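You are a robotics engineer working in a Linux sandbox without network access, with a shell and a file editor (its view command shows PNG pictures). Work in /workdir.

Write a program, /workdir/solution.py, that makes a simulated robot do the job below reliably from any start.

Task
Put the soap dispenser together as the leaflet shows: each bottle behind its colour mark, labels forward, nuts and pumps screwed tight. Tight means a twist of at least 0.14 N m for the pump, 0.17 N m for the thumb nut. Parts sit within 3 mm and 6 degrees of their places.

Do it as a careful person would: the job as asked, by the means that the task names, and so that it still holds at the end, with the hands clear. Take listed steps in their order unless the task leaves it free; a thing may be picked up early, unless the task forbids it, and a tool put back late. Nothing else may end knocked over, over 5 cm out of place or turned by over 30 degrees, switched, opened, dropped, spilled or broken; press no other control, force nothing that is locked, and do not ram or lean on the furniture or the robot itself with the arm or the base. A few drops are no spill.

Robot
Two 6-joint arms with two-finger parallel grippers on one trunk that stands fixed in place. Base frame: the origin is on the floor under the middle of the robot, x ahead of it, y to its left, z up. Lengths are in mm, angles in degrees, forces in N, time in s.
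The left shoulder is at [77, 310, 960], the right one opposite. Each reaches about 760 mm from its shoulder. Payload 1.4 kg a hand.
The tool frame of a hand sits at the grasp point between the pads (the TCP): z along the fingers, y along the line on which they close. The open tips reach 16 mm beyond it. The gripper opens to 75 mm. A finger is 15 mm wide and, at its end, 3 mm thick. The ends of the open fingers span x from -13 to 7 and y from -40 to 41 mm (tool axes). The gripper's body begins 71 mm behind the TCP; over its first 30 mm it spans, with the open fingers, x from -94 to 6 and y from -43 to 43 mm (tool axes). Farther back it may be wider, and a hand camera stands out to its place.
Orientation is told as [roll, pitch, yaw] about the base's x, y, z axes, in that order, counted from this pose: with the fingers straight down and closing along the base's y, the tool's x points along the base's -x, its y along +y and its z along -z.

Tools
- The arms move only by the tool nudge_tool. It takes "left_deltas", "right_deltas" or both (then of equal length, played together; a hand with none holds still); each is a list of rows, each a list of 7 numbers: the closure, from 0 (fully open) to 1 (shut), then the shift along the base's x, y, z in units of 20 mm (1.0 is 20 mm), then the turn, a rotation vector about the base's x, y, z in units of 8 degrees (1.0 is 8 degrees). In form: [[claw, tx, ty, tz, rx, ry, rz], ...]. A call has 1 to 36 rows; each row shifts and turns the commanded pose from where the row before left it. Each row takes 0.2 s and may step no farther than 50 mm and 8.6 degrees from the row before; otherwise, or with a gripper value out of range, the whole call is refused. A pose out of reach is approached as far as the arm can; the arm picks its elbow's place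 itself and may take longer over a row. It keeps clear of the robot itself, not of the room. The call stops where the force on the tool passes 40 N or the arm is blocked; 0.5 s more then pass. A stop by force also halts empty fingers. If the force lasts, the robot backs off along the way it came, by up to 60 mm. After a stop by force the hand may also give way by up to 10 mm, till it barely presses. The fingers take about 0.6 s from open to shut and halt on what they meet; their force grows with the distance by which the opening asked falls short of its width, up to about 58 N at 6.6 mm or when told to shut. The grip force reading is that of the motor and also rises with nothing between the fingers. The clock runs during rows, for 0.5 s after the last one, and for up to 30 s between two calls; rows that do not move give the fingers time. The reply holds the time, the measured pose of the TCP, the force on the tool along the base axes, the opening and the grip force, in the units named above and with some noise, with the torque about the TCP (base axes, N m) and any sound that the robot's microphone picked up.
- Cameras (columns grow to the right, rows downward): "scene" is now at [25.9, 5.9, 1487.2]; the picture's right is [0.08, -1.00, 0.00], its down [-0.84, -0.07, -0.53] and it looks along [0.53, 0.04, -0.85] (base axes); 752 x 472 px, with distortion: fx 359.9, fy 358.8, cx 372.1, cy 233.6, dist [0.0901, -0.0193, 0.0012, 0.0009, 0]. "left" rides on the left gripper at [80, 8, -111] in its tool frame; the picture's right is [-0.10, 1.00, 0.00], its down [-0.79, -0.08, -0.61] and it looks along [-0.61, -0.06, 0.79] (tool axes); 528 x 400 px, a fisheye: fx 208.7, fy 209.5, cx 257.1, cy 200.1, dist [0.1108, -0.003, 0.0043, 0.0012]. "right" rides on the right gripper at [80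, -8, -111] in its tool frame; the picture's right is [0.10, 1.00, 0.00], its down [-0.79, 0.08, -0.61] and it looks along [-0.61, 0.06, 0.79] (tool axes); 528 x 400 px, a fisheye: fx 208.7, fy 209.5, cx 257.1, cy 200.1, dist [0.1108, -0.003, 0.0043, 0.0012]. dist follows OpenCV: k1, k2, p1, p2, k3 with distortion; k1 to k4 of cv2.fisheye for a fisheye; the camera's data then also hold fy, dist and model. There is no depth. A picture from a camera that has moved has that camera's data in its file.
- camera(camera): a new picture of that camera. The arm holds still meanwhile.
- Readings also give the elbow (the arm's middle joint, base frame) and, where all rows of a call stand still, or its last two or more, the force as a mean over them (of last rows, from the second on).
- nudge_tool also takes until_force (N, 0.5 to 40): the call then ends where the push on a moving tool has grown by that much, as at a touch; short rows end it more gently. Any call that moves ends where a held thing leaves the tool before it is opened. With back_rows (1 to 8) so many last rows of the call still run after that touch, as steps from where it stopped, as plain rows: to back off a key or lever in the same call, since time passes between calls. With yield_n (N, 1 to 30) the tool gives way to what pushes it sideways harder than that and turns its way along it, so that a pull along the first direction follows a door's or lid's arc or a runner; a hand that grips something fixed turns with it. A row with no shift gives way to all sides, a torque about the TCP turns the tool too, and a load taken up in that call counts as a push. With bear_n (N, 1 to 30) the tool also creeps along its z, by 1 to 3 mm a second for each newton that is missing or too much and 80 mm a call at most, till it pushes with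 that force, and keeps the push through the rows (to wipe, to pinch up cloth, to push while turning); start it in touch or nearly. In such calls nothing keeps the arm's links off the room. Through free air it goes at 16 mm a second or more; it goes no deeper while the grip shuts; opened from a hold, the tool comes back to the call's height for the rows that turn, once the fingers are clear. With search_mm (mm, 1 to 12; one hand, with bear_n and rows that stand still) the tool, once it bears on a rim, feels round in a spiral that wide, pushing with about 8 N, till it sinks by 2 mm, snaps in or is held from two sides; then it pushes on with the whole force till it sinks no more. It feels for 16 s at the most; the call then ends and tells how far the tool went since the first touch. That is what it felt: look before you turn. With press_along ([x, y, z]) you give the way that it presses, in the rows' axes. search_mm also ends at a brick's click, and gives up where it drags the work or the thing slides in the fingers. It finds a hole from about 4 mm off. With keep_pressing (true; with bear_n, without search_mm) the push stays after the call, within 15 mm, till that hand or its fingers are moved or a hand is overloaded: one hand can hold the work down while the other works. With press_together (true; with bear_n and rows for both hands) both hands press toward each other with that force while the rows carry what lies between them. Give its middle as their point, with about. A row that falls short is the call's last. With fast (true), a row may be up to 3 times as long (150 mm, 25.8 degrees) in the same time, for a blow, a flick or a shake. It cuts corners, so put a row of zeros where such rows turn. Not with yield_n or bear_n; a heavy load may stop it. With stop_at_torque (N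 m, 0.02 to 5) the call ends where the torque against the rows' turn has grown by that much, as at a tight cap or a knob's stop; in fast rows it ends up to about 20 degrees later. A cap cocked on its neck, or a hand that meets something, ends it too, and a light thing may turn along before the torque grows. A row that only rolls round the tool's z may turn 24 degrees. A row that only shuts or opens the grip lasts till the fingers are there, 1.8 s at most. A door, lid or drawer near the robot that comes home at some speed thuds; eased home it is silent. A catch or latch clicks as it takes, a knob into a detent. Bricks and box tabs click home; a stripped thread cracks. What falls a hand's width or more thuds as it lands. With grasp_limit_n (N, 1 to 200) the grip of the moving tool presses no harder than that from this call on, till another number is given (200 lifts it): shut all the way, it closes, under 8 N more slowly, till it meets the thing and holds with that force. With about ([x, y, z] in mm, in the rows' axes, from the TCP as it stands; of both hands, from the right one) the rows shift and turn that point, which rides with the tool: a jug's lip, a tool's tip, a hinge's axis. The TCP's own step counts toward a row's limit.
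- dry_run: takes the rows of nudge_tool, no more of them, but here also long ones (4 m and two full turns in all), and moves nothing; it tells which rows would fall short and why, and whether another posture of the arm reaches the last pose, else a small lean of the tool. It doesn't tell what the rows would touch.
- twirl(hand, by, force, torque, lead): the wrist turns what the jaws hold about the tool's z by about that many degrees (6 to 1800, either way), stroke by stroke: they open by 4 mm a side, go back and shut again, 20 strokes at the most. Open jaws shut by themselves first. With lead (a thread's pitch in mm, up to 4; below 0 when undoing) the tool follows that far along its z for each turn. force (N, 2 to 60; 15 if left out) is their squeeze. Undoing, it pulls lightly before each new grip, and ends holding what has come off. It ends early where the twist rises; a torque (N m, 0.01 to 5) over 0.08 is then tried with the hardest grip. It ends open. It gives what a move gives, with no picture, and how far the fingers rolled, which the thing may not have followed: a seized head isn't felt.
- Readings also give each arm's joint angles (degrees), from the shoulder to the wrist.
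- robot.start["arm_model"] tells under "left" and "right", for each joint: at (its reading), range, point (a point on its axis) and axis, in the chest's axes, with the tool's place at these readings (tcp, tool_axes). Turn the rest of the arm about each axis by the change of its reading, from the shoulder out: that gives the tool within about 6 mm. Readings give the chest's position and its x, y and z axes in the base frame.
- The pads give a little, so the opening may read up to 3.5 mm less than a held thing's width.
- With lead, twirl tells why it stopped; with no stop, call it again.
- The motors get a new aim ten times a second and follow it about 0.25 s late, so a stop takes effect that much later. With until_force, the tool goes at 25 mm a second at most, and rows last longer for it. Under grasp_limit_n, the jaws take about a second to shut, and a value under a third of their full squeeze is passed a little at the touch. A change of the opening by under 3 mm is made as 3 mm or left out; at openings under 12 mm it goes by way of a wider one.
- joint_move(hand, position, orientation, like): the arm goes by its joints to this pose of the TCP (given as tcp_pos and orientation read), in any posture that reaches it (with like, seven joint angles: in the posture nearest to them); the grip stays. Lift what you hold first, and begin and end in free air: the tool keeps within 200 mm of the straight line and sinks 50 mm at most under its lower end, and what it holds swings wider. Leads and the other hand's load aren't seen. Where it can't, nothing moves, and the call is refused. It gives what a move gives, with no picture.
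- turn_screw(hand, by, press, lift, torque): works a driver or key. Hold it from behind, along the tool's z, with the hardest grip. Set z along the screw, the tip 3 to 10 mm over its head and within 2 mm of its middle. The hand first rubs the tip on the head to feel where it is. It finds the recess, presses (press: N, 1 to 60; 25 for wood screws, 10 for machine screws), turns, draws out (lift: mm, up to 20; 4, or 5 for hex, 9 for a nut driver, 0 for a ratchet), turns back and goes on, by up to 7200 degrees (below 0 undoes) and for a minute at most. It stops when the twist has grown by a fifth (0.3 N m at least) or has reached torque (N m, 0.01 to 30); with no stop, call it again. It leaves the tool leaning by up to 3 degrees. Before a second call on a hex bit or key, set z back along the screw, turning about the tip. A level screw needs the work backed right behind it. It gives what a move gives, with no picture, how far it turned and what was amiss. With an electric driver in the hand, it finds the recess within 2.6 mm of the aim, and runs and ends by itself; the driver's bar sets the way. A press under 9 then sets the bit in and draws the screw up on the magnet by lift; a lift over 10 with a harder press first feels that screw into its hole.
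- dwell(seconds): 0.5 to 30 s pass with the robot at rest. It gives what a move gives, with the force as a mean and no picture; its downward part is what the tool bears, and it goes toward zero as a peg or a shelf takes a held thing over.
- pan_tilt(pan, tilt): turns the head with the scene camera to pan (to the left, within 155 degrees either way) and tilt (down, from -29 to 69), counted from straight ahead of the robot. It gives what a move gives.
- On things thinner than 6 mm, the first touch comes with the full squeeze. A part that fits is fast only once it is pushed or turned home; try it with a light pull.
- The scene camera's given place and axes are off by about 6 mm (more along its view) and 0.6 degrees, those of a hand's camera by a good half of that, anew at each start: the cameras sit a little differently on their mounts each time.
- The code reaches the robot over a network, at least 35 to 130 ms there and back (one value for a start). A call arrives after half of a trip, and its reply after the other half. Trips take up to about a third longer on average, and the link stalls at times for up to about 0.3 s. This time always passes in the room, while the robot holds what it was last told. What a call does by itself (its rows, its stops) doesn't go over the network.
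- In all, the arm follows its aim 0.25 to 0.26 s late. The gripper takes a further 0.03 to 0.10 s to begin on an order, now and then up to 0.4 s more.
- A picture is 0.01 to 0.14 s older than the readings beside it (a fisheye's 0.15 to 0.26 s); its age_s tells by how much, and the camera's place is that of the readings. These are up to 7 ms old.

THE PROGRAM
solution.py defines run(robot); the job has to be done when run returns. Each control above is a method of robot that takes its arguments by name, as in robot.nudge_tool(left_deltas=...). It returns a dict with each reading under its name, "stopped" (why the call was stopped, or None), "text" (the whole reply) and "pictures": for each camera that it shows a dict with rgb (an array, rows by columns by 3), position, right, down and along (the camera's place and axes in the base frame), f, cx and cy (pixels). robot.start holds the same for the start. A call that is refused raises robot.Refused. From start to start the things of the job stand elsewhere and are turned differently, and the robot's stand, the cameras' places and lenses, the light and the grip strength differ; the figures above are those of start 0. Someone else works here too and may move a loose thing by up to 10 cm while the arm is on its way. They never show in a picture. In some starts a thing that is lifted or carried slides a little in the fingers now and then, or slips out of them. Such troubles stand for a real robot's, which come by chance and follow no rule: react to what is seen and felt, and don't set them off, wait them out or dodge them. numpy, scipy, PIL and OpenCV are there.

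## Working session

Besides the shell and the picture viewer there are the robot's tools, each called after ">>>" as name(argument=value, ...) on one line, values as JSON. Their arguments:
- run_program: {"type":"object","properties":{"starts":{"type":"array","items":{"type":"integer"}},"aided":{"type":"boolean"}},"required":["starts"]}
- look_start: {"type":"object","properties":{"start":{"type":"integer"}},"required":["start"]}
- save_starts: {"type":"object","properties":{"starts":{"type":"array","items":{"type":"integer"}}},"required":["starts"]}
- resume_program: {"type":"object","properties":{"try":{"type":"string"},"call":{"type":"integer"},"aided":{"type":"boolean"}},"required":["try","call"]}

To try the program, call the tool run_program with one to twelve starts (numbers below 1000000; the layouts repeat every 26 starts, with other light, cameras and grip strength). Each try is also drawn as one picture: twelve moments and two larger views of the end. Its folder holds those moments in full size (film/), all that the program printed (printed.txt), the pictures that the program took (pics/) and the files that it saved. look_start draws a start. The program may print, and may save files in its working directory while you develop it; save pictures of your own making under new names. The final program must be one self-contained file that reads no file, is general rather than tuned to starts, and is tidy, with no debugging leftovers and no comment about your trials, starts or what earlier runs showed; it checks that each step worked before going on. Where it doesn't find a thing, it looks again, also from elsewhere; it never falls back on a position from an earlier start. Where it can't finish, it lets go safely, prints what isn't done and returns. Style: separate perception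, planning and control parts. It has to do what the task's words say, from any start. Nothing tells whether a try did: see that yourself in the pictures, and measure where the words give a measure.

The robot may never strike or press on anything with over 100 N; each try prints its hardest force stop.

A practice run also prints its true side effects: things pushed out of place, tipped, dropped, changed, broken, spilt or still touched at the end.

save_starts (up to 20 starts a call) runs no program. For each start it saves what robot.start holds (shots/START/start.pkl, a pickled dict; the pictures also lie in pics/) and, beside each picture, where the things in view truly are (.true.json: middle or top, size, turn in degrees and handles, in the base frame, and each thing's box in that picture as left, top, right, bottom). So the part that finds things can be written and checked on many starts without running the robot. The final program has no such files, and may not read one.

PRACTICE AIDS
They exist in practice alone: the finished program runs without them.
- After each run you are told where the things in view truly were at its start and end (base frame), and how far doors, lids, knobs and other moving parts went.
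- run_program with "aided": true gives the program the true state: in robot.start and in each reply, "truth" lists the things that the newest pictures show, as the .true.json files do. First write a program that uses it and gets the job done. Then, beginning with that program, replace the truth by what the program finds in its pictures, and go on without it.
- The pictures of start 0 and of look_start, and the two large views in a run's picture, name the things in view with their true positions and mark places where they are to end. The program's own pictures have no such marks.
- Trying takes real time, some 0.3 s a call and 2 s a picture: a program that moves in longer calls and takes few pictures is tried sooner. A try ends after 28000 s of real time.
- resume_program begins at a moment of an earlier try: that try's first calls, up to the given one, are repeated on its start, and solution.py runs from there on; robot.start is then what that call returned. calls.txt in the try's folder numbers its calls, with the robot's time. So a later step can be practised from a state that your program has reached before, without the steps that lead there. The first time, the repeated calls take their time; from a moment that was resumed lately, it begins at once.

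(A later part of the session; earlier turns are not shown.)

```bash
cd /workdir; for d in 016 017 018; do echo $d; grep -v -e '^$' runs/${d}_start3/printed.txt | sed 's/ F .*//' | awk '{printf "%s | ", $0} END {print ""}' | cut -c1-2600; done; sed 's/ F .*//' runs/020_start3/printed.txt | awk '{printf "%s | ", $0} END {print ""}' | cut -c1-2600
```

```text
016
back [ 1.8 -0.3 -0.9] lag 0.82 tq [-0.03, 0.04, -0.03] | grip [ 0.3  0.1 -0.6] lag 0.42 tq [0.05, 0.07, 0.02] | mid [-0.3 -0.1 -0.6] lag -1.05 tq [0.07, -0.11, 0.08] | end [-0.1  0.3 -0.5] lag -1.63 tq [-0.11, -0.08, 0.05] | seen 0 [-107.9   22.1  112.     0.     0.   -51.5] | CHECKPOINT seated call 178 | grip [ 0.9 -0.6  0.5] lag 0.42 tq [0.06, 0.05, -0.08] | 60 53.37 [ 0.7 -1.8  0.5] lag -1.26 tq [0.03, 0.0, 0.02] | 59 52.5 [ 0.8 -1.6  0.5] lag -1.3 tq [-0.02, -0.01, 0.08] | 58 51.29 [ 0.9 -1.   0.4] lag -0.99 tq [0.0, -0.1, 0.07] | 57 50.1 [ 0.8 -0.9  0.3] lag -0.71 tq [-0.1, -0.14, 0.07] | 56 49.52 [ 1.  -0.4  0.4] lag -1.03 tq [0.01, -0.06, 0.06] | 55 48.74 [ 1.  -0.5  0.4] lag -1.15 tq [0.16, -0.03, 0.06] | 54 47.9 [ 1.  -0.2  0.4] lag -1.21 tq [0.16, 0.0, 0.07] | 53 46.93 [ 0.9 -0.3  0.4] lag -1.14 tq [0.03, -0.1, 0.08] | 52 46.19 [ 0.8 -0.5  0.4] lag -1.3 tq [-0.03, 0.0, 0.08] | 51 45.2 [ 0.8 -0.2  0.4] lag -1.2 tq [0.05, -0.09, 0.04] | 50 44.43 [ 0.7 -0.3  0.4] lag -1.32 tq [0.02, 0.06, 0.07] | 49 43.32 [ 0.7 -0.7  0.4] lag -1.11 tq [-0.02, 0.03, 0.09] | 48 42.37 [ 0.7 -0.2  0.4] lag -1.05 tq [0.06, -0.05, 0.03] | 47 41.65 [ 0.6 -0.6  0.4] lag -1.21 tq [0.06, 0.1, 0.06] | 46 40.94 [ 0.7 -0.5  0.5] lag -1.39 tq [0.1, 0.09, 0.07] | 45 39.78 [ 0.5 -0.7  0.5] lag -1.12 tq [-0.02, 0.15, 0.08] | 44 38.76 [ 0.6 -0.8  0.6] lag -0.99 tq [-0.3, -0.01, 0.06] | 43 37.96 [ 0.6 -0.7  0.5] lag -1.07 tq [-0.09, 0.18, 0.07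] | 42 37.2 [ 0.6 -0.6  0.5] lag -1.19 tq [0.0, 0.11, 0.05] | 41 36.13 [ 0.5 -0.6  0.5] lag -1.01 tq [-0.15, -0.07, 0.07] | 40 35.38 [ 0.6 -0.6  0.5] lag -1.14 tq [-0.06, 0.07, 0.09] | 39 34.63 [ 0.6 -0.5  0.5] lag -1.27 tq [-0.04, 0.1, 0.08] | 38 33.88 [ 0.6 -0.5  0.5] lag -1.39 tq [0.07, 0.13, 0.11] | 37 32.71 [ 0.7 -0.3  0.5] lag -1.1 tq [0.11, 0.15, 0.07] | 36 31.99 [ 0.6 -0.4  0.5] lag -1.26 tq [0.04, 0.13, 0.04] | 35 30.9 [ 0.6 -0.4  0.5] lag -1.05 tq [-0.02, 0.04, 0.05] | 34 30.11 [ 0.6 -0.4  0.6] lag -1.13 tq [0.01, 0.06, 0.05] | 33 29.16 [ 0.5 -0.2  0.6] lag -1.06 tq [0.02, -0.1, 0.09] | 32 28.44 [ 0.5 -0.4  0.7] lag -1.21 tq [-0.03, 0.04, 0.08] | 31 27.77 [ 0.6 -0.3  0.6] lag -1.42 tq [0.01, 0.07, 0.07] | 30 26.68 [ 0.6 -0.5  0.6] lag -1.2 tq [-0.08, 0.0, 0.07] | 29 25.65 [ 0.6 -0.4  0.6] lag -1.04 tq [-0.09, -0.06, 0.07] | 28 24.86 [ 0.4 -0.4  0.6] lag -1.12 tq [-0.01, 0.06, 0.07] | 27 24.12 [ 0.6 -0.3  0.6] lag -1.25 tq [0.03, 0.1, 0.06] | 26 23.36 [ 0.5 -0.2  0.6] lag -1.36 tq [0.07, 0.12, 0.04] | 25 22.61 [ 0.6 -0.2  0.6] lag -1.47 tq [0.03, 0.01, 0.05] | 24 21.69 [ 0.5 -0.1  0.6] lag -1.43 tq [-0.03, 0.01, 0.03] | 23 20.58 [ 1.1 
017
end [1.25 1.1  1.3  1.5 ] -90 lag -1.5 tq 0.06 | seen 0 [-108.    22.1  112.2] | end [1.35 1.03 1.42 1.72] -90 lag -1.72 tq 0.09 | seen 1 [-107.9   22.1  111.5] | end [1.36 1.31 1.33 1.58] -90 lag -1.58 tq 0.02 | seen 2 [-108.    22.1  111.1] | end [1.39 1.14 1.34 1.45] -90 lag -1.45 tq 0.05 | seen 3 [-108.    22.1  110.7] | end [1.38 1.23 1.14 1.87] -90 lag -1.87 tq 0.06 | seen 4 [-107.9   22.1  110.1] | end [1.42 1.22 1.37 1.57] -90 lag -1.57 tq 0.07 | seen 5 [-107.9   22.1  109.6] | end [1.6  1.26 1.3  1.38] -90 lag -1.38 tq 0.05 | seen 6 [-107.9   22.1  109.3] | end [1.62 1.23 1.27 1.95] -90 lag -1.95 tq 0.05 | seen 7 [-107.8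   22.1  108.6] | end [1.47 1.42 1.74 1.93] -90 lag -1.93 tq 0.04 | seen 8 [-107.8   22.1  108.2] | end [1.61 1.31 1.52 1.82] -90 lag -1.82 tq 0.02 | seen 9 [-107.7   22.1  107.6] | end [1.89 1.38 1.79 2.08] -90 lag -2.08 tq 0.05 | seen 10 [-107.7   22.1  107.4] | end [1.38 1.79 2.08 2.33] 45 lag -2.33 tq 0.15 | seen 11 [-107.7   22.2  107.2] | CHECKPOINT seated call 265 | grip lag 0.15 tq -0.1 | 60 53.09 lag -1.86 tq 0.15 | 58 51.25 lag -1.84 tq 0.16 | 56 48.72 lag -1.11 tq 0.06 | 54 47.3 lag -1.49 tq 0.0 | 52 45.06 lag -1.04 tq 0.0 | 50 44.05 lag -1.82 tq 0.08 | 48 42.58 lag -2.13 tq 0.18 | 46 40.73 lag -2.06 tq 0.19 | 44 39.18 lag -2.27 tq 0.24 | 42 37.58 lag -2.43 tq 0.23 | 40 35.8 lag -2.42 tq 0.26 | 38 34.52 lag -2.9 tq 0.32 | 36 32.68 lag -2.81 tq 0.37 | 34 31.4 lag -3.28 tq 0.39 | 32 29.92 lag -3.55 tq 0.43 | 30 28.21 lag -3.57 tq 0.43 | 28 26.75 lag -3.85 tq 0.51 | 26 25.08 lag -3.93 tq 0.51 | 24 23.52 lag -4.1 tq 0.54 | 22 22.26 lag -4.57 tq 0.54 | 20 20.47 lag -4.51 tq 0.62 | 18 19.14 lag -4.91 tq 0.66 | 16 17.51 lag -5.01 tq 0.64 | 14 15.94 lag -5.16 tq 0.71 | 12 14.41 lag -5.36 tq 0.77 | 10 12.77 lag -5.44 tq 0.76 | 8 11.32 lag -5.71 tq 0.8 | 6 9.73 lag -5.85 tq 0.81 | 4 8.17 lag -6.01 tq 0.86 | 2 6.16 lag -5.72 tq 0.81 | 0 4.21 lag -5.49 tq 0.77 | -2 2.54 lag -5.54 tq 0.79 | -4 0.63 lag -5.36 tq 0.74 | -6 -1.5 lag -4.95 tq 0.63 | -8 -3.41 lag -4.76 tq 0.66 | -10 -5.56 lag -4.33 tq 0.6 | -12 -7.58 lag -4.04 tq 0.57 | -14 -9.32 lag -4.03 tq 0.53 | -16 -11.88 lag -3.2 tq 0.25 | -18 -15.54 lag -1.27 tq 0.04 | st_torque: [0.09, 0.0, 0.04] | left_gripper_width: 22.7 | left_grasp_force: 55.2 | left_joint angles: [44.0, 14.5, 0.0, 114.2, 51.1, 87.4, -15.5] | left_elbow: [121.9, 240.0, 1216.0] | right_tcp_pos: [192.1, -555.9, 992.4] | right_orientation: [0.3, -12.3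, -60.7] | right_force: [-0.8, -0.3, -0.1] | right_mean force: [0.27, 0.27, -0.14] | right_wrist_torque: [-0.02, 0.03, 0.01] | right_gripper_width: 40.3 | right_gr
018
line up left 1 0.45 | grip 54.99 lag -0.41 tq 0.03 | turn 9.99 lag -0.82 tq 0.09 | turn -35.01 lag -1.06 tq 0.04 | turn -80.01 lag -1.2 tq 0.1 | turn -100 lag -1.14 tq 0.03 | seen lag -0.77 tq 0.01 | line up left 0 1.31 | grip 80.94 lag 0.43 tq -0.01 | turn 35.94 lag -1.1 tq 0.06 | turn -9.06 lag -0.93 tq 0.08 | turn -54.06 lag -1.0 tq 0.07 | turn -99.06 lag -1.08 tq 0.08 | turn -100 lag -0.93 tq 0.08 | seen lag -0.71 tq 0.07 | line up left 1 0.56 | grip 77.87 lag -0.42 tq 0.02 | turn 32.87 lag -1.1 tq 0.07 | turn -12.13 lag -1.09 tq 0.06 | turn -57.13 lag -0.81 tq 0.06 | turn -100 lag -1.02 tq 0.05 | seen lag -0.73 tq 0.02 | line up left 0 0.79 | grip 82.77 lag 0.61 tq 0.01 | turn 37.77 lag -1.0 tq 0.09 | turn -7.23 lag -0.95 tq 0.06 | turn -52.23 lag -1.57 tq 0.15 | turn -97.23 lag -3.46 tq 0.5 | CHECKPOINT seated call 254 | -100.23 -85.39 lag -6.11 tq 1.03 | -103.23 -86.52 lag -8.01 tq 1.34 | -106.23 -91.9 lag -5.69 tq 0.97 | -109.23 -93.85 lag -6.82 tq 1.23 | -112.23 -96.41 lag -7.37 tq 1.24 | seen lag -0.76 tq 0.08 | 
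```

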